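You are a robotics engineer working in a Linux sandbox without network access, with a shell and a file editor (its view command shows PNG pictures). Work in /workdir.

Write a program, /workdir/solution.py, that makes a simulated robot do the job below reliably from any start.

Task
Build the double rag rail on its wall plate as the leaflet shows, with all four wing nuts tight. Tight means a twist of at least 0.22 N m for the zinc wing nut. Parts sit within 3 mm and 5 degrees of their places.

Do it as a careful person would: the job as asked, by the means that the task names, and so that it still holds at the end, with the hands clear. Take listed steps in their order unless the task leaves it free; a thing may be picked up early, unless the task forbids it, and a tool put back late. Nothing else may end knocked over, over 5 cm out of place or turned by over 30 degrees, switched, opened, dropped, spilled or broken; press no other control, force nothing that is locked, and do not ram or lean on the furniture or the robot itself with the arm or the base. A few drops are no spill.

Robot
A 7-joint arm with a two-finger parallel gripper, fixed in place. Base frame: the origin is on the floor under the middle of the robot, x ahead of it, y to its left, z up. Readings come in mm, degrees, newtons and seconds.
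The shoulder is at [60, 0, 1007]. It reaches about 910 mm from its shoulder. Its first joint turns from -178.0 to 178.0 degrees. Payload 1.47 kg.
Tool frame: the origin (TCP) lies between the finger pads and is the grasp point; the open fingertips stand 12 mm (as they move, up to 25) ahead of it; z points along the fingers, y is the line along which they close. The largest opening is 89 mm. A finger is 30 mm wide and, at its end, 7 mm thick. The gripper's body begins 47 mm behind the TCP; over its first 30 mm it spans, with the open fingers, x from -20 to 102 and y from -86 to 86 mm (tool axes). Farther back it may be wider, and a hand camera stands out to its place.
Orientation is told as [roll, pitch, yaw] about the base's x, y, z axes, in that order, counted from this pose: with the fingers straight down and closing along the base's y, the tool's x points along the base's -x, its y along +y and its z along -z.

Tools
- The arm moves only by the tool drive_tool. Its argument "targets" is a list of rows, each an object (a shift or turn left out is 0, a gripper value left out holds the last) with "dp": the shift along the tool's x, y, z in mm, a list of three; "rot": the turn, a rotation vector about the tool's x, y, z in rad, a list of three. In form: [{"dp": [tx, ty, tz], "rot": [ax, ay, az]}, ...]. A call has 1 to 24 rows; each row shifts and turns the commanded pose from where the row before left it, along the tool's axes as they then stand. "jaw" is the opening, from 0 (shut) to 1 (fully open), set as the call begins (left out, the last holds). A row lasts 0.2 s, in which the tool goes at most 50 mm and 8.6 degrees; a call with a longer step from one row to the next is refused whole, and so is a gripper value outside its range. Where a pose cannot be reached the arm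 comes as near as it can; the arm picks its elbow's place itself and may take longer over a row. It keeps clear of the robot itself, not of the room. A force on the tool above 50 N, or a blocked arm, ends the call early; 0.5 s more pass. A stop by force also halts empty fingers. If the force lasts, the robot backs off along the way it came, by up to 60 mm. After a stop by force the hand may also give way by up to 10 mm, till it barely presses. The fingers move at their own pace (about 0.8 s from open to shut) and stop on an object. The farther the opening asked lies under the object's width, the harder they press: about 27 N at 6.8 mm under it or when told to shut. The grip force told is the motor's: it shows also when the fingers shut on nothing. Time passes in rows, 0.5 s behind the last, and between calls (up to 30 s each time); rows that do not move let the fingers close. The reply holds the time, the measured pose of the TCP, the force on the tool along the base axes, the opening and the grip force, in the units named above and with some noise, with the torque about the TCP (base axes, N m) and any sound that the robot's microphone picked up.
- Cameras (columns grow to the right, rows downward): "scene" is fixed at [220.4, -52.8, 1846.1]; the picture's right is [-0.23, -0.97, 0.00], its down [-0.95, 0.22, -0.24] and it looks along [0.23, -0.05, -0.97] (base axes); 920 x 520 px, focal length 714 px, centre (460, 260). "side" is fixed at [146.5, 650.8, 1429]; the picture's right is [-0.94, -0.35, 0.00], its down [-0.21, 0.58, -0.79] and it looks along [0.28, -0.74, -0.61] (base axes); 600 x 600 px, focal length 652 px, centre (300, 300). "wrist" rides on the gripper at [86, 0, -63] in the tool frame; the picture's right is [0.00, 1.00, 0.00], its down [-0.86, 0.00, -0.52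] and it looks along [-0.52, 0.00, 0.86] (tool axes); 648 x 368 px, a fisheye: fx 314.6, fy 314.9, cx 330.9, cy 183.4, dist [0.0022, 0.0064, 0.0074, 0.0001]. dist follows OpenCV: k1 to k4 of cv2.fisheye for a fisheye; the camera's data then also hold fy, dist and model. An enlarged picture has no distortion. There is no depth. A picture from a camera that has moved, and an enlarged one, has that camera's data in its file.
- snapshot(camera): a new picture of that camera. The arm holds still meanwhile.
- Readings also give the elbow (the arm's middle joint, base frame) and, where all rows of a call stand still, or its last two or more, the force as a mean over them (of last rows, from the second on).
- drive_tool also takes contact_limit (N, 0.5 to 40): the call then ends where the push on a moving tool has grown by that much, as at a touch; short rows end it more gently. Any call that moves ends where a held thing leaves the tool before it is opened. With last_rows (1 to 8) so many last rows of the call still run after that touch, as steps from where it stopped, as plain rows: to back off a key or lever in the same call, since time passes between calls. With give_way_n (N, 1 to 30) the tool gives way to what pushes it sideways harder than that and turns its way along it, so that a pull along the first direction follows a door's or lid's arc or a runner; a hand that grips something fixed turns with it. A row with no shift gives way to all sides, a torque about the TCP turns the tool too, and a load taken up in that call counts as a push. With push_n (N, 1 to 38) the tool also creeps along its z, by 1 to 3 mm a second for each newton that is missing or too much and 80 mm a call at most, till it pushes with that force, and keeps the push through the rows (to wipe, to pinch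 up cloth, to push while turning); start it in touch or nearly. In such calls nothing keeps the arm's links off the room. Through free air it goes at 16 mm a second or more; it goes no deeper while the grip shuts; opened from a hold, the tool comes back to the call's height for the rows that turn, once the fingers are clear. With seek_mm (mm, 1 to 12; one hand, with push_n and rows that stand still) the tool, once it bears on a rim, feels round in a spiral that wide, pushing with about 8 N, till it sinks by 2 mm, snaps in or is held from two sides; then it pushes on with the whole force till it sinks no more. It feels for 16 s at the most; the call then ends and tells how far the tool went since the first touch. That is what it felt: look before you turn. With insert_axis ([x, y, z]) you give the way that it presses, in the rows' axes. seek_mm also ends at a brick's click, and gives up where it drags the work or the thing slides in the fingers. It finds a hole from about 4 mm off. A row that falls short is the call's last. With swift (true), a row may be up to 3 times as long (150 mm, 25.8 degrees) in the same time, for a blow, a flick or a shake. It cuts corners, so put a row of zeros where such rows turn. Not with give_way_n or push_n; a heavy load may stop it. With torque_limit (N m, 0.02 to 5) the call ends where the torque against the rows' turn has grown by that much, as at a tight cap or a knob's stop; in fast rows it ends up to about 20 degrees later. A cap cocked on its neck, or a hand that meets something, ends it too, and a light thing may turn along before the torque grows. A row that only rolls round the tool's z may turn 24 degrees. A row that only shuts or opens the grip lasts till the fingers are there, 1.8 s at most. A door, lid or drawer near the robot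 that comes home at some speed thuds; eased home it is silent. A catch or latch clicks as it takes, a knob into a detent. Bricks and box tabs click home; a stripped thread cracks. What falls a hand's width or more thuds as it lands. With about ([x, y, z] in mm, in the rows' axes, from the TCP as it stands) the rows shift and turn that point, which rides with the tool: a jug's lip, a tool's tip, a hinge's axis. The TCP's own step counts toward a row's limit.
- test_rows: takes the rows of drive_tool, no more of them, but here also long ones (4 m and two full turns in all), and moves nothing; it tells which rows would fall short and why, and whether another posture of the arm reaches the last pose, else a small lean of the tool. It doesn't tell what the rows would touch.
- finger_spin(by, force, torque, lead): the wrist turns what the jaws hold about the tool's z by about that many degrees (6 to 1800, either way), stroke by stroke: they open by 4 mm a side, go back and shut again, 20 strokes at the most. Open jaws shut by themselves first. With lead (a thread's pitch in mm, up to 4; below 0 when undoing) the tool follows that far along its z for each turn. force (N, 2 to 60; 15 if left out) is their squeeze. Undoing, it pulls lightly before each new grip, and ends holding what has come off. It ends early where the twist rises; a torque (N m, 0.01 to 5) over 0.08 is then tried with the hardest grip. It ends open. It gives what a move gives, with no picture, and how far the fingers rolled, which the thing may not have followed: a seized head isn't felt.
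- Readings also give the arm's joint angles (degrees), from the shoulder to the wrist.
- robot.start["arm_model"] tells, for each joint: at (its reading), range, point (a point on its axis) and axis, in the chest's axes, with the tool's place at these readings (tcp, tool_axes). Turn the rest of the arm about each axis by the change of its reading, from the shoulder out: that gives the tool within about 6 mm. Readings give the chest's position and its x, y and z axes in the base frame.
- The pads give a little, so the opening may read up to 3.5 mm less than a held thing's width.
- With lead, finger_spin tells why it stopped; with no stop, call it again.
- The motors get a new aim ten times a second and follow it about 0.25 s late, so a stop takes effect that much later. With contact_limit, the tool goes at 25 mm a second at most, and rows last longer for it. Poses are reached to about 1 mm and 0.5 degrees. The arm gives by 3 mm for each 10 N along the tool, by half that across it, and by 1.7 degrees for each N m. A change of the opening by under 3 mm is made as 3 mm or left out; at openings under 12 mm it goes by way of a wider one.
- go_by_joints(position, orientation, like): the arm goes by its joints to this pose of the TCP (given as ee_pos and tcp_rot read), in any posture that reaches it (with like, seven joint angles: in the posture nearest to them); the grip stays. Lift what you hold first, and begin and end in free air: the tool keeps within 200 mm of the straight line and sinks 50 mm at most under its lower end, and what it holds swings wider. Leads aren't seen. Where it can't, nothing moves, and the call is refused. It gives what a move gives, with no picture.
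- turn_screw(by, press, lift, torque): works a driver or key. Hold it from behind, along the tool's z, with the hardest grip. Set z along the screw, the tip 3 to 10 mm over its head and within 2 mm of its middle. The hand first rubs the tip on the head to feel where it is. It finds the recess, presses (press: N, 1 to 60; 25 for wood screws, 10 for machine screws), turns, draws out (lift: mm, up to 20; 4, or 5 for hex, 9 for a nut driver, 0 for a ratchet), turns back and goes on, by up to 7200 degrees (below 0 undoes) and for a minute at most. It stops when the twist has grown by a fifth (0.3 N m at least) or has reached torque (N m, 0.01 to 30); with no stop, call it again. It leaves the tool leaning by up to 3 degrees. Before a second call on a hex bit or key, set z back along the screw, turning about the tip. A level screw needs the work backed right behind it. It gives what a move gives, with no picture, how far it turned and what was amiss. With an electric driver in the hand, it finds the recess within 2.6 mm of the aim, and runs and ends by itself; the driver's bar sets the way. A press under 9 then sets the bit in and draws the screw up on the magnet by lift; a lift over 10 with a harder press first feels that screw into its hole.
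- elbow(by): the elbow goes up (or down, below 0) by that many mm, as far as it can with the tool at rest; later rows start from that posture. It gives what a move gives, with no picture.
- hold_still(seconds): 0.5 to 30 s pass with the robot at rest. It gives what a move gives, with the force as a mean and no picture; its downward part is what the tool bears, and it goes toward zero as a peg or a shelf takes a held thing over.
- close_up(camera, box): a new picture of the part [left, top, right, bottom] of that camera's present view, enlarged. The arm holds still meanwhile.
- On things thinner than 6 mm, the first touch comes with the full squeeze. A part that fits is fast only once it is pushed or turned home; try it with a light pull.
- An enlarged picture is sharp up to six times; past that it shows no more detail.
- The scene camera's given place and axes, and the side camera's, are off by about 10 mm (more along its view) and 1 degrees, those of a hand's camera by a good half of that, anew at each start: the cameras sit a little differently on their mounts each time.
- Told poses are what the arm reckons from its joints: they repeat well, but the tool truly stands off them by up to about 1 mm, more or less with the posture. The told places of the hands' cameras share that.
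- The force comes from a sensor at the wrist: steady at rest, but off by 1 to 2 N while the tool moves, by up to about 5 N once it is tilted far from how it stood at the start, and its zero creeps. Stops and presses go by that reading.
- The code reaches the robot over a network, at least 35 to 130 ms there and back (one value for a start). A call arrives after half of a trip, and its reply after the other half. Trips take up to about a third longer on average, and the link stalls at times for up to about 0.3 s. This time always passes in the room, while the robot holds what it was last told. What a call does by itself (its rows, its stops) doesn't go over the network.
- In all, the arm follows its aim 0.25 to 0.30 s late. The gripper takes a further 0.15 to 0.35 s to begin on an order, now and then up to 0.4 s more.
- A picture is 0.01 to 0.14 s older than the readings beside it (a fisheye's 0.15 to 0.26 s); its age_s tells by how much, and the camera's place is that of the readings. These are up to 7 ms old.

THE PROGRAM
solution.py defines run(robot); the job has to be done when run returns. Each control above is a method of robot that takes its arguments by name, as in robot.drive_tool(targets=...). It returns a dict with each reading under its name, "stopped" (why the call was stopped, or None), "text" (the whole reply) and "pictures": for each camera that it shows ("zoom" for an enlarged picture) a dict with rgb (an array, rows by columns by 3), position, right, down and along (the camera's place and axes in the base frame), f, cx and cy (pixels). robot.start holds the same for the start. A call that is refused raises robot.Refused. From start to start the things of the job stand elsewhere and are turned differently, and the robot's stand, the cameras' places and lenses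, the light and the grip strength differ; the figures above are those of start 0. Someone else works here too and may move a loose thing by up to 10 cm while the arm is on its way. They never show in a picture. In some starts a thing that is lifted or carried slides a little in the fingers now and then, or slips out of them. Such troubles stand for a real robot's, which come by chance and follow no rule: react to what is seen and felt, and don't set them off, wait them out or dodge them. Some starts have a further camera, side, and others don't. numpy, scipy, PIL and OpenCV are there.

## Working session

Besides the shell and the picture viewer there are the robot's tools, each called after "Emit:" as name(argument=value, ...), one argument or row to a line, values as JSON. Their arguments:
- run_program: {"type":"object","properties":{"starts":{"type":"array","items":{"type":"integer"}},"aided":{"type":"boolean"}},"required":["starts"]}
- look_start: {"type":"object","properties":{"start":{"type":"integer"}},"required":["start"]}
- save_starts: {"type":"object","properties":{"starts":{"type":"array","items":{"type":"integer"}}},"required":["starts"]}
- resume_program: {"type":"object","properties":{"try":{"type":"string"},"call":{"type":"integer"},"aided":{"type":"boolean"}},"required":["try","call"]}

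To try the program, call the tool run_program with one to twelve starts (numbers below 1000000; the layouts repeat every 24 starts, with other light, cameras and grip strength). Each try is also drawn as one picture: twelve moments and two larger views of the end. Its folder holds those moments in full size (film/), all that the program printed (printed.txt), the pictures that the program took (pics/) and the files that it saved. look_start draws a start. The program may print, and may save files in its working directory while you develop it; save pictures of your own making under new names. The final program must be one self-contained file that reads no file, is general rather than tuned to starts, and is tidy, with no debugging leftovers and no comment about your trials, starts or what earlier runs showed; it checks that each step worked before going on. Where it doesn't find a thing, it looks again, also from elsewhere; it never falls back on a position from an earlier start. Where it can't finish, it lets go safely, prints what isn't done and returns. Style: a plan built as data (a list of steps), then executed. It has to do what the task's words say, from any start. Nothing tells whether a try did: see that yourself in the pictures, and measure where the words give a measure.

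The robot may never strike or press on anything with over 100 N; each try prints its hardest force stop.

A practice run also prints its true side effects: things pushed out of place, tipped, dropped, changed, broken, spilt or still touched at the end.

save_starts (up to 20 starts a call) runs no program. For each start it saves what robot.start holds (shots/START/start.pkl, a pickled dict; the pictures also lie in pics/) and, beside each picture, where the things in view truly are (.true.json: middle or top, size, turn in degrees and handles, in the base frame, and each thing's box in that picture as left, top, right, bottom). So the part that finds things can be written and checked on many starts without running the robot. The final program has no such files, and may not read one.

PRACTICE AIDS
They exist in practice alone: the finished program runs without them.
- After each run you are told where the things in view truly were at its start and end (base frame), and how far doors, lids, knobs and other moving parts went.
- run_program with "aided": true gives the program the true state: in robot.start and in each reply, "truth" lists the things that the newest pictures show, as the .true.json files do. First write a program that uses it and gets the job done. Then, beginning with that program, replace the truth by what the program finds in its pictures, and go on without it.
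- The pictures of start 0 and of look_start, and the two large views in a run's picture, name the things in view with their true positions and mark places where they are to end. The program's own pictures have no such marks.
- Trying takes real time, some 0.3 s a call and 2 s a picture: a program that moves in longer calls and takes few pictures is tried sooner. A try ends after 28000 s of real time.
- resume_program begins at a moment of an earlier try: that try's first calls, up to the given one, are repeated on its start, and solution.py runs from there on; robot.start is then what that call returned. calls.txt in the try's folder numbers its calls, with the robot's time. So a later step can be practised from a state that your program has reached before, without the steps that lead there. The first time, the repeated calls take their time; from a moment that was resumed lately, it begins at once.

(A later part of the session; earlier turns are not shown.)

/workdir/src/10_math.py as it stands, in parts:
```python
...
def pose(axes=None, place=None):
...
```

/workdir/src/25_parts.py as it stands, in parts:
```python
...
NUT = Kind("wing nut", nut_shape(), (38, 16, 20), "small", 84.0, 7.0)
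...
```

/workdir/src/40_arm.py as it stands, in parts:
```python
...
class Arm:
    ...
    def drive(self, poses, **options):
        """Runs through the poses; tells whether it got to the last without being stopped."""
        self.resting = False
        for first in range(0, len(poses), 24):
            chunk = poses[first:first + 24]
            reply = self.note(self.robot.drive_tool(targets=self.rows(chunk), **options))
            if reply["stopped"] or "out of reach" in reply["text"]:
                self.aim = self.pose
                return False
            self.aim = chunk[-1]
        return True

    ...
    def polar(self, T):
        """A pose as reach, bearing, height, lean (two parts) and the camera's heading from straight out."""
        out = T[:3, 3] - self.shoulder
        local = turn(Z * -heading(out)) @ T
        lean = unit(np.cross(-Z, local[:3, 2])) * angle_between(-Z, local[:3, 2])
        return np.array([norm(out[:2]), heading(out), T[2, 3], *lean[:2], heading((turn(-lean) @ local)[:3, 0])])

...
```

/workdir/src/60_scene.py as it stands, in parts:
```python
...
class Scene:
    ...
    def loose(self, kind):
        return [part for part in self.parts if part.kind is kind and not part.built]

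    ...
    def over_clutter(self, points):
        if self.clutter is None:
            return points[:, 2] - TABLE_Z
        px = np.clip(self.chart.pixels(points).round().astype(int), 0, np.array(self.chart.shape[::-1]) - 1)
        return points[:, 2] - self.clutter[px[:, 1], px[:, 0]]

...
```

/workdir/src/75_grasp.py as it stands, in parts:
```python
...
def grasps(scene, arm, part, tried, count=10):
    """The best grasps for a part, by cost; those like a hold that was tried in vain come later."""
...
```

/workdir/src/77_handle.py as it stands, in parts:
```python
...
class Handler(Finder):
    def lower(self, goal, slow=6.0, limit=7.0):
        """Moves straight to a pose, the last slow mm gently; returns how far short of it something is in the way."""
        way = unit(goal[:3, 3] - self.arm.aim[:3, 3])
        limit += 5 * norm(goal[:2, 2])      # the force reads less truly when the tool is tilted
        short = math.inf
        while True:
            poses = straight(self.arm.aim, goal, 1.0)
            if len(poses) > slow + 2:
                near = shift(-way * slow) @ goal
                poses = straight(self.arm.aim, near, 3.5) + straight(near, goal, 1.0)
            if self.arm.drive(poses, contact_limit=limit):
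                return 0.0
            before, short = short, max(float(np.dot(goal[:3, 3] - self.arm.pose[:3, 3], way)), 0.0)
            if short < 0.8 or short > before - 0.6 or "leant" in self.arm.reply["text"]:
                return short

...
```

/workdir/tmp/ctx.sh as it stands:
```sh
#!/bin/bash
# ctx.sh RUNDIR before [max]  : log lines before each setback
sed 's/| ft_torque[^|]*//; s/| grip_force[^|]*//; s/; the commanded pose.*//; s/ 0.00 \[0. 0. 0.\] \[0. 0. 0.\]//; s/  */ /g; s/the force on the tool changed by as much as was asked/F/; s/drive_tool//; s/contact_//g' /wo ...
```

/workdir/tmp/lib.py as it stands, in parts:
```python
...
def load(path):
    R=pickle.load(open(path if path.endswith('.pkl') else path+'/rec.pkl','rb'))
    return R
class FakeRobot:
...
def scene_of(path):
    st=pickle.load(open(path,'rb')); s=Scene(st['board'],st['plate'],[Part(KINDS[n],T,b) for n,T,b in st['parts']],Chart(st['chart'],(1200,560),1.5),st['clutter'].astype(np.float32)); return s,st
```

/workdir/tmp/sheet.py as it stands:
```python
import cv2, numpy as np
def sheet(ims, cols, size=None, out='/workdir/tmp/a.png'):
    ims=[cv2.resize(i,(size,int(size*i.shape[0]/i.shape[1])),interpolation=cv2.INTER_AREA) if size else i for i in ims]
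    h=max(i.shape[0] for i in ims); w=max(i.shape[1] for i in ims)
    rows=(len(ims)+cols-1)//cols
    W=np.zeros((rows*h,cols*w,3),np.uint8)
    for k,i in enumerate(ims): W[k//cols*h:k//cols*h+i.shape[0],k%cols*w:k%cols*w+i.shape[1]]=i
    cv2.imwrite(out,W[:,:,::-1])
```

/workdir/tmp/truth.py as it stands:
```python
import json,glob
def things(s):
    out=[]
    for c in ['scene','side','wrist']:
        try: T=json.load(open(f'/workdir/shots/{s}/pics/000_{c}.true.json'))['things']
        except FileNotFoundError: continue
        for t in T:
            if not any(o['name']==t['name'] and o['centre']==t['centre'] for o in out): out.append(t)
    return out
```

```bash
cd /workdir; grep -n -E 'examine' runs/031_start12/log.txt | cut -c1-200 | head -40; cat tmp/mont.py
```

```text
1:  1 c52 t64 examine upper clamp 0.77 [360.4 509.1 756.6] [ 0.1 -0.1 63.5]
2:  2 c60 t75 examine upper clamp 0.73 [740.8  40.6 756.9] [ 0.  -0.4 44.7]
3:  3 c68 t84 examine rail bar 0.68 [425.2 110.4 760.1] [  0.   -0.  -45.4]
4:  4 c76 t92 examine rail bar 0.70 [466.2 151.6 760.5] [ -0.   -0.2 -45.3]
5:  5 c84 t102 examine lower saddle 0.72 [279.7 296.5 756.6] [  0.1  -0.1 128.6]
6:  6 c92 t112 examine lower saddle 0.78 [722.  118.  756.9] [ 0.4 -0.2 64.8]
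7:  7 c100 t121 examine steel strap 0.69 [ 687.7 -100.8  760.1] [-1.1 -0.6 44.6]
8:  8 c108 t134 examine spacer block 0.71 [215.4 375.6 751.4] [ 2.7  0.7 44.8]
9:  9 c116 t146 examine spacer block 0.84 [824.8  -7.1 759.2] [ -0.1  -0.2 -43.2]
10: 10 c124 t156 examine spacer block 0.73 [401.  383.1 759.5] [-0.1 -0.5 44.8]
11: 11 c132 t165 examine wing nut 0.59 [270.4 508.6 748.2] [  11.9 -120.1 -123.2]
12: 12 c140 t177 examine wing nut 0.60 [205.7 445.9 748. ] [-52.7  90.6 -90.5]
13: 13 c149 t192 examine wing nut 0.57 [663.6 -11.  757. ] [ 76.  -59.1 -56.9]
14: 14 c157 t204 examine wing nut 0.57 [ 581.5 -114.7  748. ] [90.2 -8.7 19.4]
import sys,glob,cv2,numpy as np
d=glob.glob(f'/workdir/runs/{int(sys.argv[1]):03d}_*'+(sys.argv[2] if sys.argv[2]!='-' else ''))[0]
ims=[]
for n in sys.argv[3:]:
    f=glob.glob(f'{d}/L{int(n):03d}_*')[0]; im=cv2.imread(f); cv2.putText(im,f.split('/')[-1][:-4],(5,25),0,0.8,(0,255,255),2); ims.append(im)
W=1800; rows=[]; cur=[]
for im in ims:
    if sum(i.shape[1] for i in cur)+im.shape[1]>W and cur: rows.append(cur); cur=[]
    cur.append(im)
rows.append(cur); W=max(sum(i.shape[1] for i in r) for r in rows)
out=np.vstack([np.pad(np.hstack(r),((0,0),(0,W-sum(i.shape[1] for i in r)),(0,0))) for r in rows])
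s=min(1,1500/out.shape[1],1300/out.shape[0]); cv2.imwrite('/workdir/tmp/a.png',cv2.resize(out,None,fx=s,fy=s,interpolation=cv2.INTER_AREA))
```

```bash
cd /workdir; head -16 runs/031_start2/log.txt | cut -c1-200; python3 tmp/mont.py 31 start12 7 8 10
```

```text
  1 c50 t59 twisted [-33.2, 3.4, 80.9, 136.7, -25.3, 35.0, 66.9] 0.00 [388.5 321.5 869.9] [-178.4   -0.5  -23.3]
  2 c52 t64 untwisted [6.3, 1.3, 38.7, 90.6, -0.7, 88.2, 45.1] 0.00 [ 401.4  335.7 1120.3] [-179.8   -0.    -0.2]
  3 c56 t68 examine upper clamp 0.77 [389.9 324.4 747.7] [-0.2 -0.2 -0. ]
  4 c65 t80 examine upper clamp 0.80 [ 487.4 -395.3  756.8] [ -0.5   0.4 -36.7]
  5 c73 t90 examine rail bar 0.69 [347.7 -70.5 760.2] [ -0.   -0.1 -90.2]
  6 c81 t98 examine rail bar 0.68 [289.7 -70.3 760.2] [ -0.   -0.1 -90.1]
  7 c89 t106 examine lower saddle 0.83 [502.8 144.6 756.7] [ 0.7  0.1 10.5]
  8 c97 t115 examine lower saddle 0.86 [ 464.5 -280.4  756.7] [-0.6  0.  -0.2]
  9 c105 t125 examine steel strap 0.70 [327.9 264.4 759.4] [ 0.9 -0.3 -0.1]
 10 c114 t137 examine spacer block 0.68 [ 327.5 -406.   751.8] [-3.2 -0.2 -0.3]
 11 c122 t148 examine spacer block 0.84 [279.2 168.8 759.1] [-0.1 -0.2 85.1]
 12 c130 t157 examine spacer block 0.76 [ 235.2 -271.4  754.9] [-22.2 -18.9  79.9]
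 13 c138 t168 examine wing nut 0.62 [468.4 251.1 757. ] [ 85.6 -33.4 -31.3]
 14 c146 t181 examine wing nut 0.62 [ 318.  -349.3  757.1] [72.8 62.1 63.1]
 15 c154 t192 examine wing nut 0.56 [ 543.8 -271.5  757.2] [68.6 67.6 68.8]
 16 c162 t206 examine wing nut 0.55 [483.5 312.2 751. ] [  47.2 -119.8  -56.5]
```

View /workdir/tmp/a.png

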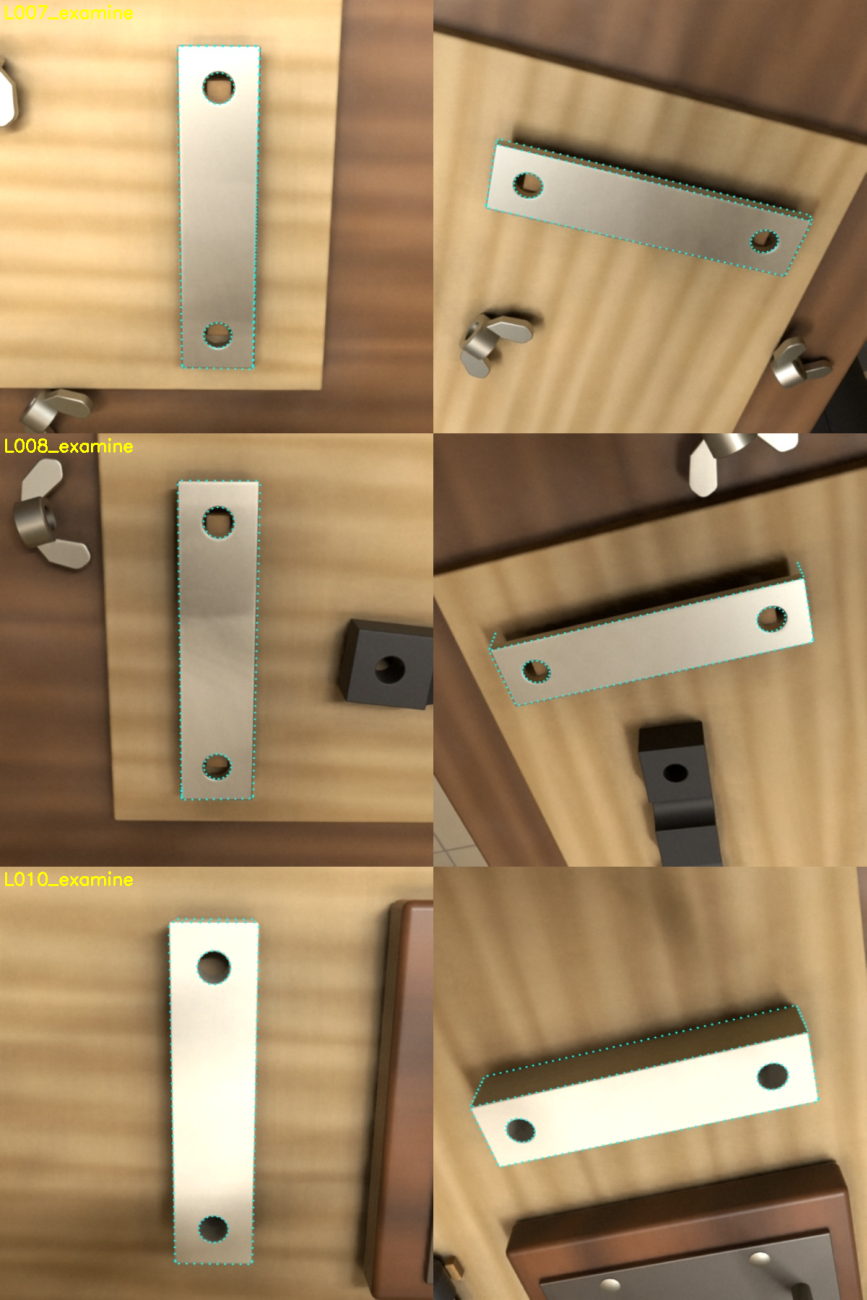

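```bash
cd /workdir; tmp/ctx.sh 031_start14 22 42
```

```text
240 c914 t1300 short 0.00 [140.3 441.2 779.3] [145.3 -15.5 94.5]
241 c924 t1310 examine wing nut 0.61 [148.2 439.7 758.6] [ 0.1 -0.2 -101.9]
242 c925 t1310 grasp open 28 width 16 bite 7.0 polar [449. 79. 776. -0. 0. -1.] 0.00 [ 0. 0. 17.5] [ 0. -180. 0.]
243 c929 t1319 hover wing nut 0.56 [147.9 438.9 758.6] [ -0.5 -0.3 -102. ] moved [-0.2 -0.9 0.1] [-0.4 0.3 -0.1]
244 c932 t1326 shut width 16.1 force 28.0 [0.3, -0.2, 0.2] 0.00 [ 1.7 0.5 17.6] [ -1.1 179.4 0. ]
245 c936 t1330 held wing nut 0.57 [ 2.4 0. 16.6] [ -0.7 179.8 -0.1] moved [ 0.8 -0.5 -1. ] [-0.1 0.4 -0.2]
246 c937 t1330 berth [ 451. 78. 775. -0. 0. -120.] 0.00 [153.5 440.2 758.5] [ -0. -0. 138.]
 call 939  {'limit': np.float64(4.016654362519123)} t: 1337.3 | ee_pos: [150.9, 440.1, 776.1] | tcp_rot: [-0.1, 0.0, 139.1] | force: [0.2, -0.3, 0.0] | gripper_width: 16.1 | stopped in row 9: F
247 c940 t1338 short 0.00 [151.9 441.9 776.4] [167.9 -64.4 0.7]
248 c950 t1350 examine wing nut 0.52 [154.1 440.2 758.6] [ 0.2 -0. -42.5]
249 c951 t1350 grasp open 28 width 16 bite 7.0 polar [450. 78. 776. -0. -0. 60.] 0.00 [ 0. 0. 17.5] [ -0. -180. -0.]
250 c955 t1358 hover wing nut 0.57 [154.3 439.7 758.6] [ -0.2 -0.3 -42.5] moved [ 0.2 -0.5 0.1] [-0.5 -0.1 -0. ]
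251 c958 t1365 shut width 16.1 force 28.3 [0.3, -0.2, 0.2] 0.00 [ 0.5 0. 18. ] [ 0.6 179.8 0.2]
252 c962 t1369 held wing nut 0.62 [ 0.8 0. 17.2] [ 0.6 179.7 0.3] moved [ 0.3 0. -0.7] [ 0. -0.1 -0. ]
253 c965 t1373 held wing nut 0.54 [ 0.6 -0. 17.4] [ 0.3 179.8 0.2] moved [-0.2 -0. 0.2] [-0. 0.1 0.2]
254 c966 t1373 plate 0.70 [444.7 343.7 749.8] [ 0. -0.1 -46.3] moved [ 0.4 0. -0.1] [-0. -0. -0.1]
 call 972  {'limit': np.float64(4.027255355489767)} t: 1380.0 | ee_pos: [551.8, 293.2, 860.0] | tcp_rot: [0.1, -0.1, -89.0] | force: [-0.5, -1.4, -0.4] | gripper_width: 16.1 | stopped in row 7: F
255 c973 t1381 touch -89 91 5.00 [-0.5 0.4 7.8] [-0.1 -0.3 -0.1]
 call 975  {'limit': np.float64(3.0272553554897668)} t: 1387.9 | ee_pos: [551.4, 294.4, 858.4] | tcp_rot: [0.1, 0.2, 91.0] | force: [2.1, -0.3, 0.6] | gripper_width: 16.1 | stopped in row 4: F
 call 976  {'limit': np.float64(3.0272553554897668)} t: 1389.0 | ee_pos: [551.4, 294.4, 858.4] | tcp_rot: [0.2, 0.2, 91.1] | force: [2.0, -0.3, -0.1] | gripper_width: 16.1 | stopped in row 3: F
256 c976 t1389 pull 16.1 2.38 [ 0.1 -0.2 7. ] [ -0. -0.2 -179.9]
257 c979 t1396 held wing nut 0.28 [ 0.2 0.1 18.7] [ -2.7 -173.7 6.2] moved [-0.4 0.1 1.3] [-4.2 6.4 -1.6]
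258 c979 t1396 !!! screw on the far right wing nut: the wing nut is not to be seen in the hand
259 c982 t1398 held wing nut 0.28 [-0.1 0.1 18.9] [ -2.7 -174. 5. ] moved [-0.6 0.1 1.5] [-3.4 6.1 -1.6]
260 c983 t1398 berth [ 450. 15. 776. -0. 0. -120.] 0.00 [494.6 116.5 758.5] [ 0. 0. 75.]
 call 985  {} t: 1405.0 | ee_pos: [507.9, 119.9, 857.1] | tcp_rot: [-0.4, -1.2, 74.4] | force: [-2.5, 1.3, 0.0] | gripper_width: 14.9 | stops so far: 1, the hardest at 116 N | stopped in row 3: the force on the
261 c985 t1405 !!! screw on the far right wing nut: the arm did not get through: stopped in row 3: the force on the tool passed its limit at 116 N (the readings are from after the stop)
262 c989 t1408 held wing nut 0.31 [-3. -1.3 11.9] [ 8.4 -176.3 10.9] moved [-3.6 -1.3 -5.5] [-7.2 3.3 5.6]
263 c990 t1408 berth [ 448. 15. 775. 0. -0. -115.] 0.00 [494.6 116.5 763. ] [ 3.6 7.5 74.7]
 call 991  {} t: 1409.8 | ee_pos: [502.6, 116.8, 856.5] | tcp_rot: [-0.1, -1.1, 80.5] | force: [-3.7, 2.9, 0.6] | gripper_width: 14.9 | stops so far: 2, the hardest at 116 N | stopped in row 3: the force on the
264 c991 t1410 !!! screw on the far right wing nut: the arm did not get through: stopped in row 3: the force on the tool passed its limit at 61 N (the readings are from after the stop)
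265 c995 t1413 held wing nut 0.32 [-2.1 -1.3 11.3] [ 9. -174.5 12.7] moved [ 0.9 0.1 -0.6] [-1.3 1.6 0.4]
266 c995 t1413 !!! screw on the far right wing nut: there is no place to set the wing nut down
267 c998 t1415 held wing nut 0.30 [-3. -1.5 12.3] [ 8. -177.7 12.3] moved [-0.9 -0.2 1. ] [ 0.5 -3.2 -0.6]
268 c998 t1415 !!! screw on the far right wing nut: there is no place to set the wing nut down
269 c1001 t1417 held wing nut 0.31 [-2.1 -1.2 11.4] [ 10. -175.7 11. ] moved [-0. 0. 0.1] [ 1.3 -1. 0.6]
270 c1001 t1417 !!! screw on the far right wing nut: there is no place to set the wing nut down
271 c1004 t1419 held wing nut 0.30 [-2.3 -1.3 11.6] [ 9.4 -176. 11.8] moved [-0.2 -0.1 0.3] [-0.5 -0.4 -0.4]
272 c1004 t1419 !!! screw on the far right wing nut: there is no place to set the wing nut down
273 c1007 t1421 held wing nut 0.32 [-2.9 -1.4 12.3] [ 8.4 -177.4 10.9] moved [-0.8 -0.2 0.9] [ 0.1 -1.7 -1. ]
274 c1008 t1421 berth [ 448. 15. 775. 0. 1. -115.] 0.00 [494.6 116.5 763. ] [ 4.8 7.2 74.7]
 call 1009  {} t: 1423.0 | ee_pos: [505.8, 108.3, 851.4] | tcp_rot: [1.6, -0.5, 79.5] | force: [-3.6, -3.4, 10.3] | gripper_width: 15.2 | stops so far: 3, the hardest at 129 N | stopped in row 3: the force on t
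```

```bash
cd /workdir; sed 's/| ft_torque[^|]*//; s/| grip_force[^|]*//; s/; the commanded pose.*//; s/ 0.00 \[0. 0. 0.\] \[0. 0. 0.\]//; s/  */ /g; s/the force on the tool changed by as much as was asked/F/; s/drive_tool//; s/contact_//g' runs/031_start8/log.txt | grep -v -E ' stroke |checkpoint' | grep -A14 '##### 15' | cut -c1-200;  grep -E 'examine wing' runs/031_start8/log.txt | head -5 | cut -c1-150; ls runs/031_start8/pics | tail -3; ls runs/031_start8/film
```

```text
##### 15 screw on the near right wing nut True t 1586.5 cpu 126
288 c1127 t1586 shove [ -0. -25. 0.] 0.00 [607.8 18.1 770.9] [-114.1 -114. -24.2]
289 c1141 t1644 examine wing nut 0.53 [605.9 -30. 748. ] [53. 80.6 62.2]
290 c1142 t1644 shove [ 0. 25. 0.] 0.00 [605.8 -65.6 766.9] [ 127.3 -127.3 -0. ]
291 c1157 t1699 examine wing nut 0.56 [608.4 -11.3 748.4] [-90.9 24.7 -49.7]
292 c1158 t1699 shove [ 0. 25. 0.] 0.00 [608.4 -42.7 767.3] [ 127.3 -127.3 -0. ]
293 c1172 t1754 examine wing nut 0.61 [614.3 10.9 746.7] [ 55.2 126.9 72. ]
294 c1173 t1754 shove [ 6.5 24.1 0. ] 0.00 [605.4 -22.1 770.8] [-129.5 -99.3 -27.5]
 call 1178  {'limit': np.float64(7.033683215379002)} t: 1785.4 | ee_pos: [610.4, -4.5, 770.3] | tcp_rot: [-0.2, 24.0, -105.2] | force: [0.3, -0.8, 1.1] | gripper_width: 0.0 | stopped in row 7: F
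295 c1188 t1798 examine wing nut 0.61 [620.6 31.9 746.6] [ 53.3 129.7 73.2]
296 c1188 t1798 !!! screw on the far right wing nut: there is no way to take the wing nut
297 c1212 t1852 plate 0.74 [509.3 -69.9 749.3] [ 0.1 -0.1 -89.9] moved [ 0. -0.2 -0. ] [ 0. -0. 0.1]
298 c1212 t1852 !!! screw on the far right wing nut: there is no way to take the wing nut
299 c1235 t1897 plate 0.74 [509.4 -69.9 749.3] [ 0.1 -0.1 -89.9] moved [0.1 0. 0. ] [0. 0. 0.]
300 c1235 t1897 !!! screw on the far right wing nut: there is no way to take the wing nut
 11 c136 t160 examine wing nut 0.57 [285.9 133.7 748.1] [56.5 84.5 85.1]
 12 c144 t171 examine wing nut 0.61 [391.8 324.8 748.1] [  13.1 -120.5 -121.5]
 13 c152 t185 examine wing nut 0.52 [ 524.4 -363.1  757.2] [  22.5 -112.4 -114.7]
 14 c160 t198 examine wing nut 0.45 [607.7 -11.7 748. ] [-88.4  43.  -65.8]
109 c515 t642 examine wing nut 0.39 [ 405.3 -285.4  758.7] [ -0.4  -1.5 125.6]
966_zoom.png
967_zoom.json
967_zoom.png
00_0s.png
01_45s.png
02_94s.png
03_207s.png
04_333s.png
05_510s.png
06_703s.png
07_870s.png
08_1074s.png
09_1466s.png
10_1827s.png
11_2158s.png
```

```bash
cd /workdir; python3 tmp/mont.py 31 start8 14 289 295
```

```text
(no output)
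```

View /workdir/tmp/a.png

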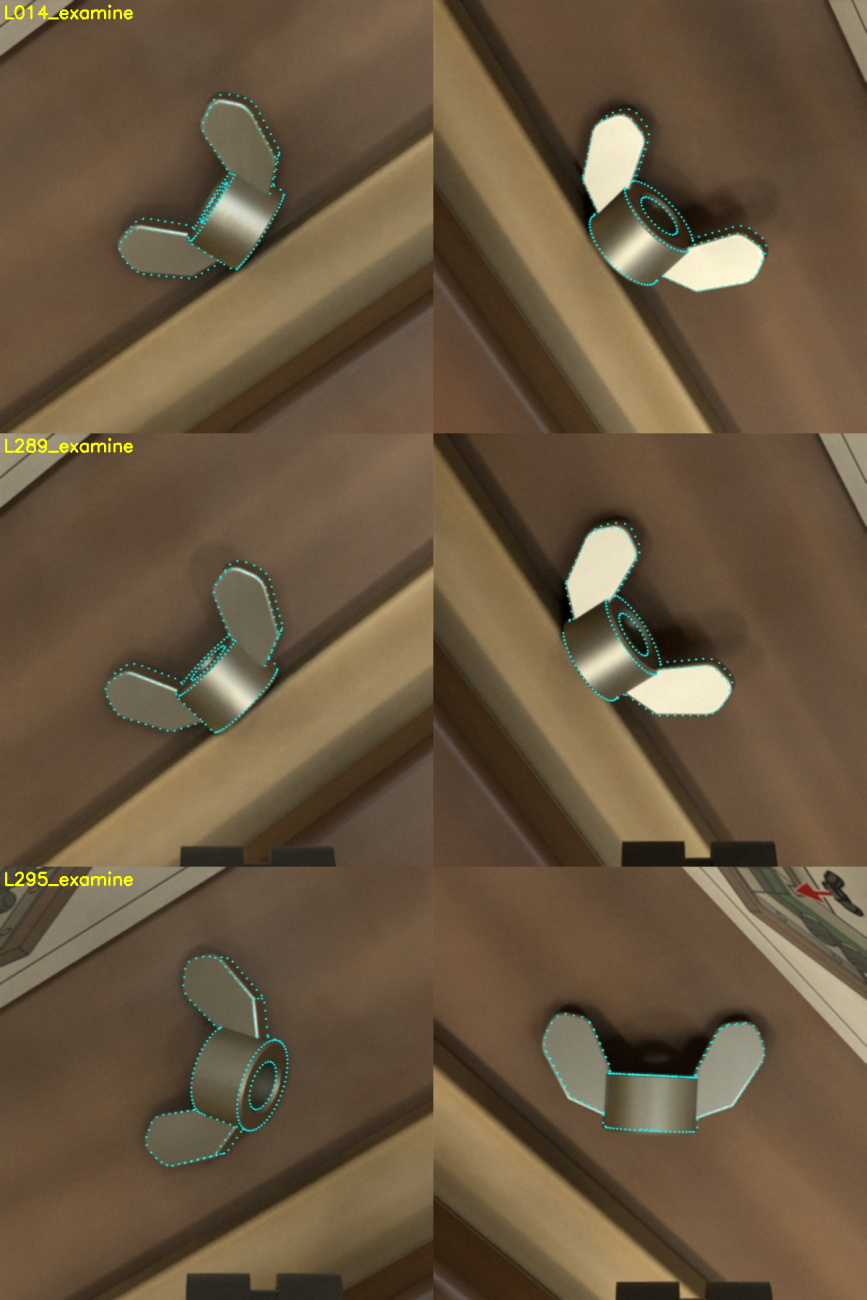

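```bash
cd /workdir; cat tmp/lib.py; cat tmp/t1.py; cat tmp/ed.py; ls shots | tr '\n' ' '; python3 - <<'P'
import json,glob
for s in (8,4,21):
    for f in glob.glob(f'/workdir/shots/{s}/pics/*scene*.true.json'):
        d=json.load(open(f))
        L=d if isinstance(d,list) else d.get('things',d)
        for t in L:
            if not any(k in t['name'] for k in ('nut','bar','strap','clamp','saddle','spacer')): print(s,t)
P
```

```text
import sys, pickle, glob, time, os
sys.path.insert(0,'/workdir/tmp')
from sheet import sheet
from truth import things
for f in sorted(glob.glob('/workdir/src/[1-8][0-9]_*.py')): exec(compile(open(f).read(),f,'exec'))
np.set_printoptions(precision=2,suppress=True,linewidth=200)
def draw(view, items, gain=1.3):
    im=np.clip(view.rgb*gain,0,255).astype(np.uint8).copy()
    for shape,T in items:
        p,_=view.visible_edges(shape,T)
        for u in view.pixels(p): cv2.circle(im,(int(u[0]*16),int(u[1]*16)),16,(0,255,255),-1,cv2.LINE_AA,4)
    return im
def label(im,t):
    cv2.putText(im,t,(5,28),cv2.FONT_HERSHEY_SIMPLEX,0.9,(255,255,0),2); return im
def true_board(s):
    S=[np.array(t['centre']) for t in things(s%24) if t['name']=='steel strap']; u=unit(S[0]-S[1]); m=(S[0]+S[1])/2
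    v=np.cross(Z,u); v*=np.sign(v@m); return frame(m+72*v-Z*11,Z,np.cross(v,Z))

def load(path):
    R=pickle.load(open(path if path.endswith('.pkl') else path+'/rec.pkl','rb'))
    return R
class FakeRobot:
    def __init__(s,start): s.start=start
def picture_of(R,i):
    p=dict(R['calls'][i][2]['pictures']['zoom']); p['rgb']=cv2.imdecode(p['rgb'],1); return p
def eye_of(R):
    A=Arm(FakeRobot(R['start'])); return A,Eye(A)
def view_of(R,note,E,blockers=()):
    i,tool,op=note[:3]
    return View(picture_of(R,i),tool,E.mount,[*hand_shape(op).solids_at(tool),*blockers])
def start_no(p): return int(p.rstrip('/').split('start')[-1])
KINDS={k.name:k for k in KIT}
def scene_of(path):
    st=pickle.load(open(path,'rb')); s=Scene(st['board'],st['plate'],[Part(KINDS[n],T,b) for n,T,b in st['parts']],Chart(st['chart'],(1200,560),1.5),st['clutter'].astype(np.float32)); return s,st
exec(open('/workdir/tmp/mc.py').read().split("def one")[0])
rng=np.random.default_rng(1)
for name,tilt,roll,loc,on in (('b2',90,17,(82,83),0),('c',121,0,(73,-85),0),('c',121,0,(-60,-26),1),('b2',90,17,(2,4),1),('b2',90,17,(0,-80),0)):
    for _ in range(100):
        p=rest(NUT,tilt,roll,rng.uniform(0,360),apply(S.plate,[*loc,0])[:2],S.plate[2,3]+18*on)
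        if S.distance(apply(p.pose,NUT.skin)+Z*0.6,S.parts).min()>0.2: break
    S.parts.append(p); t=time.time(); r=next(M.shoves(p),None); S.parts.pop()
    print(name,loc,r and ((inv(S.plate)@r[0])[:3,3],r[1]@S.plate[:3,:3],angle_between(r[0][:3,2],-Z)),round(time.time()-t))
for kind in (SADDLE,):
    p=rest(kind,180,0,-45,(520,150)); S.parts.append(p); t=time.time(); g=grasps(S,M.arm,p,[])[0]; grip=inv(g.tool)@p.pose; S.parts.pop()
    w=sorted(ways_down(kind,grip,g.width),key=lambda c:c[0])[0]; print(M.arm.polar(g.tool),grip[:3,3],w[0],angle_between(w[1][:3,2],-Z),time.time()-t)
def sub(f,a,b):
    s=open('/workdir/src/'+f).read(); assert s.count(a)==1,(f,a,s.count(a)); open('/workdir/src/'+f,'w').write(s.replace(a,b))
def between(f,a,b,new):
    """replace from the start of a up to (not including) b"""
    s=open('/workdir/src/'+f).read(); i=s.index(a); j=s.index(b,i) if b else len(s); open('/workdir/src/'+f,'w').write(s[:i]+new+s[j:])
0 1 10 11 12 13 14 15 16 17 18 19 2 20 21 22 23 3 4 5 6 7 8 9 8 {'name': 'wall plate', 'centre': [510.0, -70.0, 791.0], 'size': [310.0, 135.0, 85.0], 'yaw': -90.0, 'tilt': 0, 'foot_top_z': [749.0, 834.0], 'box': [444, 186, 571, 342]}
8 {'name': 'rail board', 'centre': [450.0, -70.0, 749.0], 'size': [750.0, 290.0, 18.0], 'yaw': -90.0, 'tilt': 0, 'foot_top_z': [740.0, 758.0], 'box': [337, 72, 627, 436]}
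4 {'name': 'wall plate', 'centre': [445.0, 417.0, 791.0], 'size': [310.0, 135.0, 85.0], 'yaw': -45.0, 'tilt': 0, 'foot_top_z': [749.0, 834.0], 'box': [389, 170, 533, 282]}
4 {'name': 'rail board', 'centre': [403.0, 375.0, 749.0], 'size': [750.0, 290.0, 18.0], 'yaw': -45.0, 'tilt': 0, 'foot_top_z': [740.0, 758.0], 'box': [246, 136, 635, 388]}
21 {'name': 'wall plate', 'centre': [389.0, 401.0, 791.0], 'size': [310.0, 135.0, 85.0], 'yaw': 131.0, 'tilt': 0, 'foot_top_z': [749.0, 834.0], 'box': [344, 151, 508, 228]}
21 {'name': 'rail board', 'centre': [371.0, 311.0, 749.0], 'size': [750.0, 290.0, 18.0], 'yaw': -45.0, 'tilt': 0, 'foot_top_z': [740.0, 758.0], 'box': [244, 147, 638, 347]}
```

View /workdir/runs/031_start8/film/11_2158s.png

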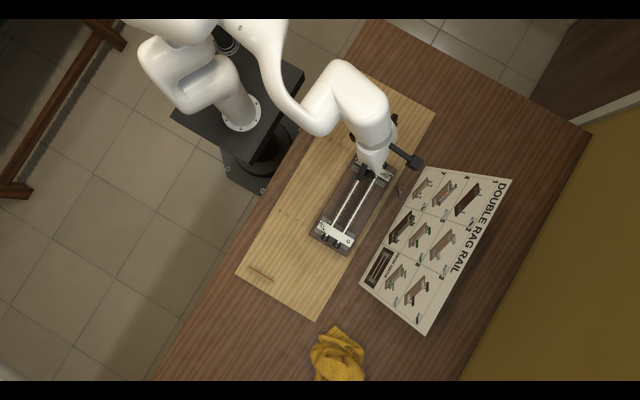

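```bash
cd /workdir; grep -l leaflet shots/*/pics/*.true.json | head; python3 - <<'P'
import json,glob
for f in glob.glob(f'/workdir/shots/*/pics/*.true.json'):
    d=json.load(open(f))
    L=d if isinstance(d,list) else d.get('things',d)
    for t in L:
        if not any(k in t['name'] for k in ('nut','bar','strap','clamp','saddle','spacer','plate','board')): print(f[15:],t)
P
cat tmp/mc.py | head -30
```

```text
exec(open('/workdir/tmp/lib.py').read())
from multiprocessing import Pool
LOG=lambda *a,**k:None
st0=pickle.load(open('/workdir/shots/4/start.pkl','rb'))
M=Handler(FakeRobot(st0)); M.scene,st=scene_of('/workdir/runs/021_start4/state_12.pkl'); M.eye.mount=st['mount']
S=M.scene; S.parts=[p for p in S.parts if p.built]
def rest(kind,tilt,roll,yaw,xy,z0=749):
    T=turn(Z*yaw)@turn(X*tilt)@turn(Z*roll)
    return Part(kind,shift([*xy,z0-apply(T,kind.skin)[:,2].min()])@T)
def one(seed):
    rng=np.random.default_rng(seed)
    while True:
        name,tilt,roll=[('up',0,0),('b2',90,17),('c',121,0),('c',121,0),('b2',90,-17)][rng.integers(5)]
        loc=np.array([rng.uniform(-190,190),rng.uniform(-100,100),0]); on=abs(loc[0])<155 and abs(loc[1])<67
        p=rest(NUT,tilt,roll,rng.uniform(0,360),apply(S.plate,loc)[:2],S.plate[2,3]+(18 if on else 0))
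        if S.distance(apply(p.pose,NUT.skin)+Z*0.6,S.parts).min()>0.2: break
    S.parts.append(p); g=grasps(S,M.arm,p,[],1); S.parts.pop()
    return name,on,loc[:2].round(),g and (g[0].bite,round(g[0].width),round(angle_between(g[0].tool[:3,2],-Z)))
if __name__=='__main__':
    with Pool(os.cpu_count()) as P: R=P.map(one,range(64),1)
    for on in (False,True):
        r=[x for x in R if x[1]==on]; print('on plate' if on else 'beside',len(r),'none',sum(not x[3] for x in r))
        print('  none:',[(x[0],*x[2].astype(int).tolist()) for x in r if not x[3]])
        print('  ok:',[(x[0],*x[2].astype(int).tolist(),*map(float,x[3])) for x in r if x[3]])
```

```bash
cd /workdir/tmp; cat > t2.py <<'P'
exec(open('/workdir/tmp/lib.py').read())
LOG=lambda *a,**k:None
st0=pickle.load(open('/workdir/shots/8/start.pkl','rb'))
M=Handler(FakeRobot(st0)); M.scene,st=scene_of('/workdir/runs/031_start8/state_15.pkl'); M.eye.mount=st['mount']
S=M.scene
for y in (-100,-12,32,100):
    pts=np.array([[x,y,740.] for x in range(590,760,10)]); print(y,-S.over_clutter(pts).round())
nut=S.loose(NUT)[0]; print(nut.pose)
def rep(tag):
    t=time.time(); g=grasps(S,M.arm,nut,[],3); print(tag,len(g),[(x.bite,round(x.width),M.arm.polar(x.tool).round()) for x in g[:3]],round(time.time()-t))
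rep('all')
P0=S.parts; S.parts=[nut]; rep('unbuilt'); S.parts=P0
C=S.clutter; S.clutter=np.full_like(C,740); rep('no clutter'); S.clutter=C
nut.pose=pose(Rotation.from_rotvec([53.3,129.7,73.2],degrees=True).as_matrix(),[620.6,31.9,746.6])
rep('all')
P0=S.parts; S.parts=[nut]; rep('unbuilt'); S.parts=P0
C=S.clutter; S.clutter=np.full_like(C,740); rep('no clutter'); S.clutter=C
P
python3 t2.py
```

```text
-100 [-0. -0. -0. -0. -0. -0. -0. -0. -0. -0. -0. -0. -0. -0. -0. -0. -0.]
-12 [-0. -0. -0. -0. -0. -0. -0. -0. -0. -0. -0. -0. -0. -0. -0. -0. -0.]
32 [-0. -0. -0. -0. -0. -0. -0. -0. -0. -0. -0. -0. -0. -0. -0. -0. -0.]
100 [-0. -0. -0. -0. -0. -0. -0. -0. -0. -0. -0. -0. -0. -0. -0. -0. -0.]
[[  0.35   0.09   0.93 607.74]
 [ -0.89  -0.28   0.36 -11.68]
 [  0.29  -0.96  -0.02 747.95]
 [  0.     0.     0.     1.  ]]
all 27 [(np.float64(3.25), 21, array([548.,  -1., 775.,  -0.,   0., -74.])), (np.float64(3.25), 21, array([551.,  -2., 775.,  -0.,   0., -73.])), (np.float64(5.5), 21, array([553.,  -1., 772.,  -3.,  12., -74.]))] 21
unbuilt 4 [(np.float64(4.0), 36, array([560.,  -1., 765.,   0.,  -0.,  10.])), (np.float64(4.0), 36, array([557.,  -1., 765.,   0.,  -0.,  10.])), (np.float64(2.5), 37, array([559.,  -1., 769.,  -8.,  -3.,  10.]))] 4Traceback (most recent call last):
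  File "/workdir/tmp/t2.py", line 13, in <module>
    C=S.clutter; S.clutter=np.full_like(C,740); rep('no clutter'); S.clutter=C
                                                ~~~^^^^^^^^^^^^^^
  File "/workdir/tmp/t2.py", line 10, in rep
    t=time.time(); g=grasps(S,M.arm,nut,[],3); print(tag,len(g),[(x.bite,round(x.width),M.arm.polar(x.tool).round()) for x in g[:3]],round(time.time()-t))
                     ~~~~~~^^^^^^^^^^^^^^^^^^
  File "/workdir/src/75_grasp.py", line 125, in grasps
    fitted = fit_fingers(scene, part, hold)
  File "/workdir/src/75_grasp.py", line 83, in fit_fingers
    if scene.room([tool], width, part) < -0.6:
       ~~~~~~~~~~^^^^^^^^^^^^^^^^^^^^^
  File "/workdir/src/60_scene.py", line 99, in room
    return min((self.distance(apply(T, points), self.others(without), 25.0) - needed).min() for T in tools)
  File "/workdir/src/60_scene.py", line 99, in <genexpr>
    return min((self.distance(apply(T, points), self.others(without), 25.0) - needed).min() for T in tools)
                ~~~~~~~~~~~~~^^^^^^^^^^^^^^^^^^^^^^^^^^^^^^^^^^^^^^^^^^^^^^
  File "/workdir/src/60_scene.py", line 88, in distance
    nearest = np.minimum(self.over_clutter(points), far)
                         ~~~~~~~~~~~~~~~~~^^^^^^^^
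  File "/workdir/src/60_scene.py", line 83, in over_clutter
    px = np.clip(self.chart.pixels(points).round().astype(int), 0, np.array(self.chart.shape[::-1]) - 1)
                 ^^^^^^^^^^^^^^^^^
AttributeError: 'numpy.ndarray' object has no attribute 'pixels'
```

```bash
cd /workdir/tmp; sed -i "s/for n,T,b in st\['parts'\]\],Chart/for n,T,b in st['parts']],[],Chart/" lib.py; python3 t2.py
```

```text
-100 [ -0.  -0.  -0.  -0.  -0.  -0.  16.  36.  60.  82. 102. 126. 148. 168. 192. 214. 234.]
-12 [ -0.  -0.  -0.  -0.  -0.  -0.  16.  40.  60.  82. 106. 126. 148. 172. 192. 214. 238.]
32 [ -0.  -0.  -0.  -0.  -0.  -0.  16.  40.  60.  82. 106. 126. 148. 172. 192. 214. 238.]
100 [ -0.  -0.  -0.  -0.  -0.  -0.  16.  40.  60.  82. 106. 116. 128. 142. 156. 174. 192.]
[[  0.35   0.09   0.93 607.74]
 [ -0.89  -0.28   0.36 -11.68]
 [  0.29  -0.96  -0.02 747.95]
 [  0.     0.     0.     1.  ]]
all 0 [] 22
unbuilt 2 [(np.float64(4.0), 36, array([ 557.,   -1.,  765.,    0.,   -0., -170.])), (np.float64(4.0), 36, array([ 560.,   -1.,  765.,    0.,   -0., -170.]))] 10
no clutter 27 [(np.float64(3.25), 21, array([548.,  -1., 775.,  -0.,   0., -74.])), (np.float64(3.25), 21, array([551.,  -2., 775.,  -0.,   0., -73.])), (np.float64(5.5), 21, array([553.,  -1., 772.,  -3.,  12., -74.]))] 22
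all 0 [] 12
unbuilt 0 [] 5
no clutter 12 [(np.float64(4.0), 37, array([572.,   4., 765.,   0.,  -0.,  29.])), (np.float64(2.5), 37, array([563.,   3., 771., -16.,  18.,  42.])), (np.float64(2.5), 37, array([ 563.,    3.,  771.,  -16.,   18., -138.]))] 12
```

```bash
cd /workdir/tmp; python3 - <<'P'
import pickle
s=pickle.load(open('/workdir/shots/8/start.pkl','rb')); print(s['arm_model']['range'])
P
cd /workdir; F='s/| ft_torque[^|]*//; s/| grip_force[^|]*//; s/; the commanded pose.*//; s/ 0.00 \[0. 0. 0.\] \[0. 0. 0.\]//; s/  */ /g; s/the force on the tool changed by as much as was asked/F/; s/drive_tool//; s/contact_//g'
sed "$F" runs/031_start9/log.txt | grep -A75 '##### 13' | grep -E ' (examine|grasp|held|berth|!!!) ' | cut -c1-150
```

```text
[[-175.0, 175.0], [-116.0, 118.0], [-175.0, 175.0], [-3.0, 181.0], [-175.0, 175.0], [-95.0, 178.0], [-175.0, 175.0]]
146 c609 t804 grasp open 45 width 37 bite 2.5 polar [582. 7. 770. -2. 12. 98.] 0.00 [ 0. 0.1 21.8] [-65.9 78.1 -63.5]
149 c620 t833 held wing nut 0.61 [-3.3 -0.2 21.9] [-67.6 73.8 -62. ] moved [-1.5 3.1 0.4] [-2.2 -0.5 3.3]
150 c621 t833 berth [444. 10. 774. 63. -21. 73.] 0.00 [500.2 93.5 761.9] [ 4.2 30.5 174.7]
152 c633 t852 examine wing nut 0.45 [501.4 90.8 758.6] [ -0.2 -0.9 179.2]
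153 c634 t852 grasp open 28 width 16 bite 7.0 polar [451. 12. 776. 1. -0. -12.] 0.00 [ 0. 0. 17.5] [ -0. -180. -0.]
156 c645 t872 held wing nut 0.62 [-3.1 -0.1 18.2] [ -0.2 179.3 -1.1] moved [-0.3 -2. -0.2] [-0.2 -0.4 -0.1]
157 c646 t872 berth [ 448. 12. 777. -1. -0. -120.] 0.00 [500.2 93.5 758.5] [ 0. 0. 72.]
159 c658 t890 examine wing nut 0.34 [502.2 94.3 758.7] [ -1.2 -0.5 -107.9]
160 c659 t890 grasp open 28 width 16 bite 7.0 polar [452. 12. 776. -1. 1. 60.] 0.00 [-0. 0. 17.5] [ 0. -180. 0.]
163 c670 t909 held wing nut 0.64 [-2.1 -0. 17.8] [ 0.2 -179.2 0.3] moved [-0.3 2.3 -0. ] [-0.2 0.7 0.1]
164 c671 t909 berth [ 449. 12. 776. 1. -1. -120.] 0.00 [500.2 93.5 758.5] [-0. -0. 72.]
166 c684 t929 examine wing nut 0.44 [503. 94.5 758.6] [ 0.2 -0. 72.7]
167 c685 t929 grasp open 28 width 16 bite 7.0 polar [453. 12. 776. 0. 0. 61.] 0.00 [ 0. 0. 17.5] [-180. -0. -0.]
170 c696 t948 held wing nut 0.61 [-2.4 0. 17.8] [-179.9 -0.4 -1.1] moved [-0.3 2.3 -0.1] [ 0. 0.1 -0.1]
171 c697 t948 berth [452. 12. 776. -0. -1. 0.] 0.00 [500.2 93.5 758.5] [-0. -0. 12.]
173 c709 t964 examine wing nut 0.49 [503.7 95. 758.6] [ -0.1 0. -168.2]
174 c710 t964 grasp open 28 width 16 bite 7.0 polar [454. 12. 776. 0. 0. -0.] 0.00 [ 0. -0. 17.5] [ -0. 180. 0.]
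177 c721 t984 held wing nut 0.59 [-3.4 -0. 17.5] [ -0.6 179.4 -0.5] moved [-0.2 -1.1 0.1] [-0.4 -0.3 0. ]
178 c722 t984 berth [ 448. 12. 776. -1. 0. -119.] 0.00 [500.2 93.5 758.5] [ 0. -0. 72.]
180 c734 t1002 examine wing nut 0.45 [503.3 94.4 758.6] [-0.1 -0.2 72.7]
181 c735 t1002 grasp open 28 width 16 bite 7.0 polar [453. 12. 776. -0. -0. 61.] 0.00 [ 0. 0. 17.5] [180. 0. 0.]
184 c746 t1022 held wing nut 0.63 [-2.1 0. 17.4] [-179.7 -0.4 -1. ] moved [-0.2 2.4 -0. ] [-0.2 0.2 0.1]
185 c747 t1022 berth [452. 12. 776. -0. -1. 0.] 0.00 [500.2 93.5 758.5] [-0. -0. 12.]
187 c759 t1038 examine wing nut 0.48 [503. 94.1 758.6] [ 0.1 0.2 12.1]
188 c760 t1038 grasp open 28 width 16 bite 7.0 polar [453. 12. 776. 0. 0. 0.] 0.00 [-0. -0. 17.5] [-180. 0. -0.]
191 c771 t1058 held wing nut 0.57 [-3.7 -0. 17.5] [179.9 0.3 1.3] moved [-0.2 -0.2 0.1] [-0.2 -0.2 0.1]
192 c772 t1058 berth [453. 12. 776. 0. -1. 0.] 0.00 [500.2 93.5 758.5] [-0. -0. 12.]
194 c784 t1072 examine wing nut 0.47 [503.8 94.6 758.6] [ -0.3 -0. -167.7]
195 c784 t1072 !!! screw on the far left wing nut: the wing nut does not come to lie well in the hand
197 c807 t1102 grasp open 28 width 16 bite 7.0 polar [454. 12. 776. -0. 0. 0.] 0.00 [ 0. -0. 17.5] [ 0. -180. 0.]
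200 c818 t1123 held wing nut 0.59 [-0.8 -0. 17.6] [ -0.3 179.6 -0.1] moved [-0. -0.5 0. ] [-0.1 -0.2 -0. ]
201 c821 t1128 held wing nut 0.59 [-0.9 -0. 17.7] [ -0.1 179.7 -0.2] moved [-0.1 -0. 0.1] [-0.1 0.1 -0.1]
```

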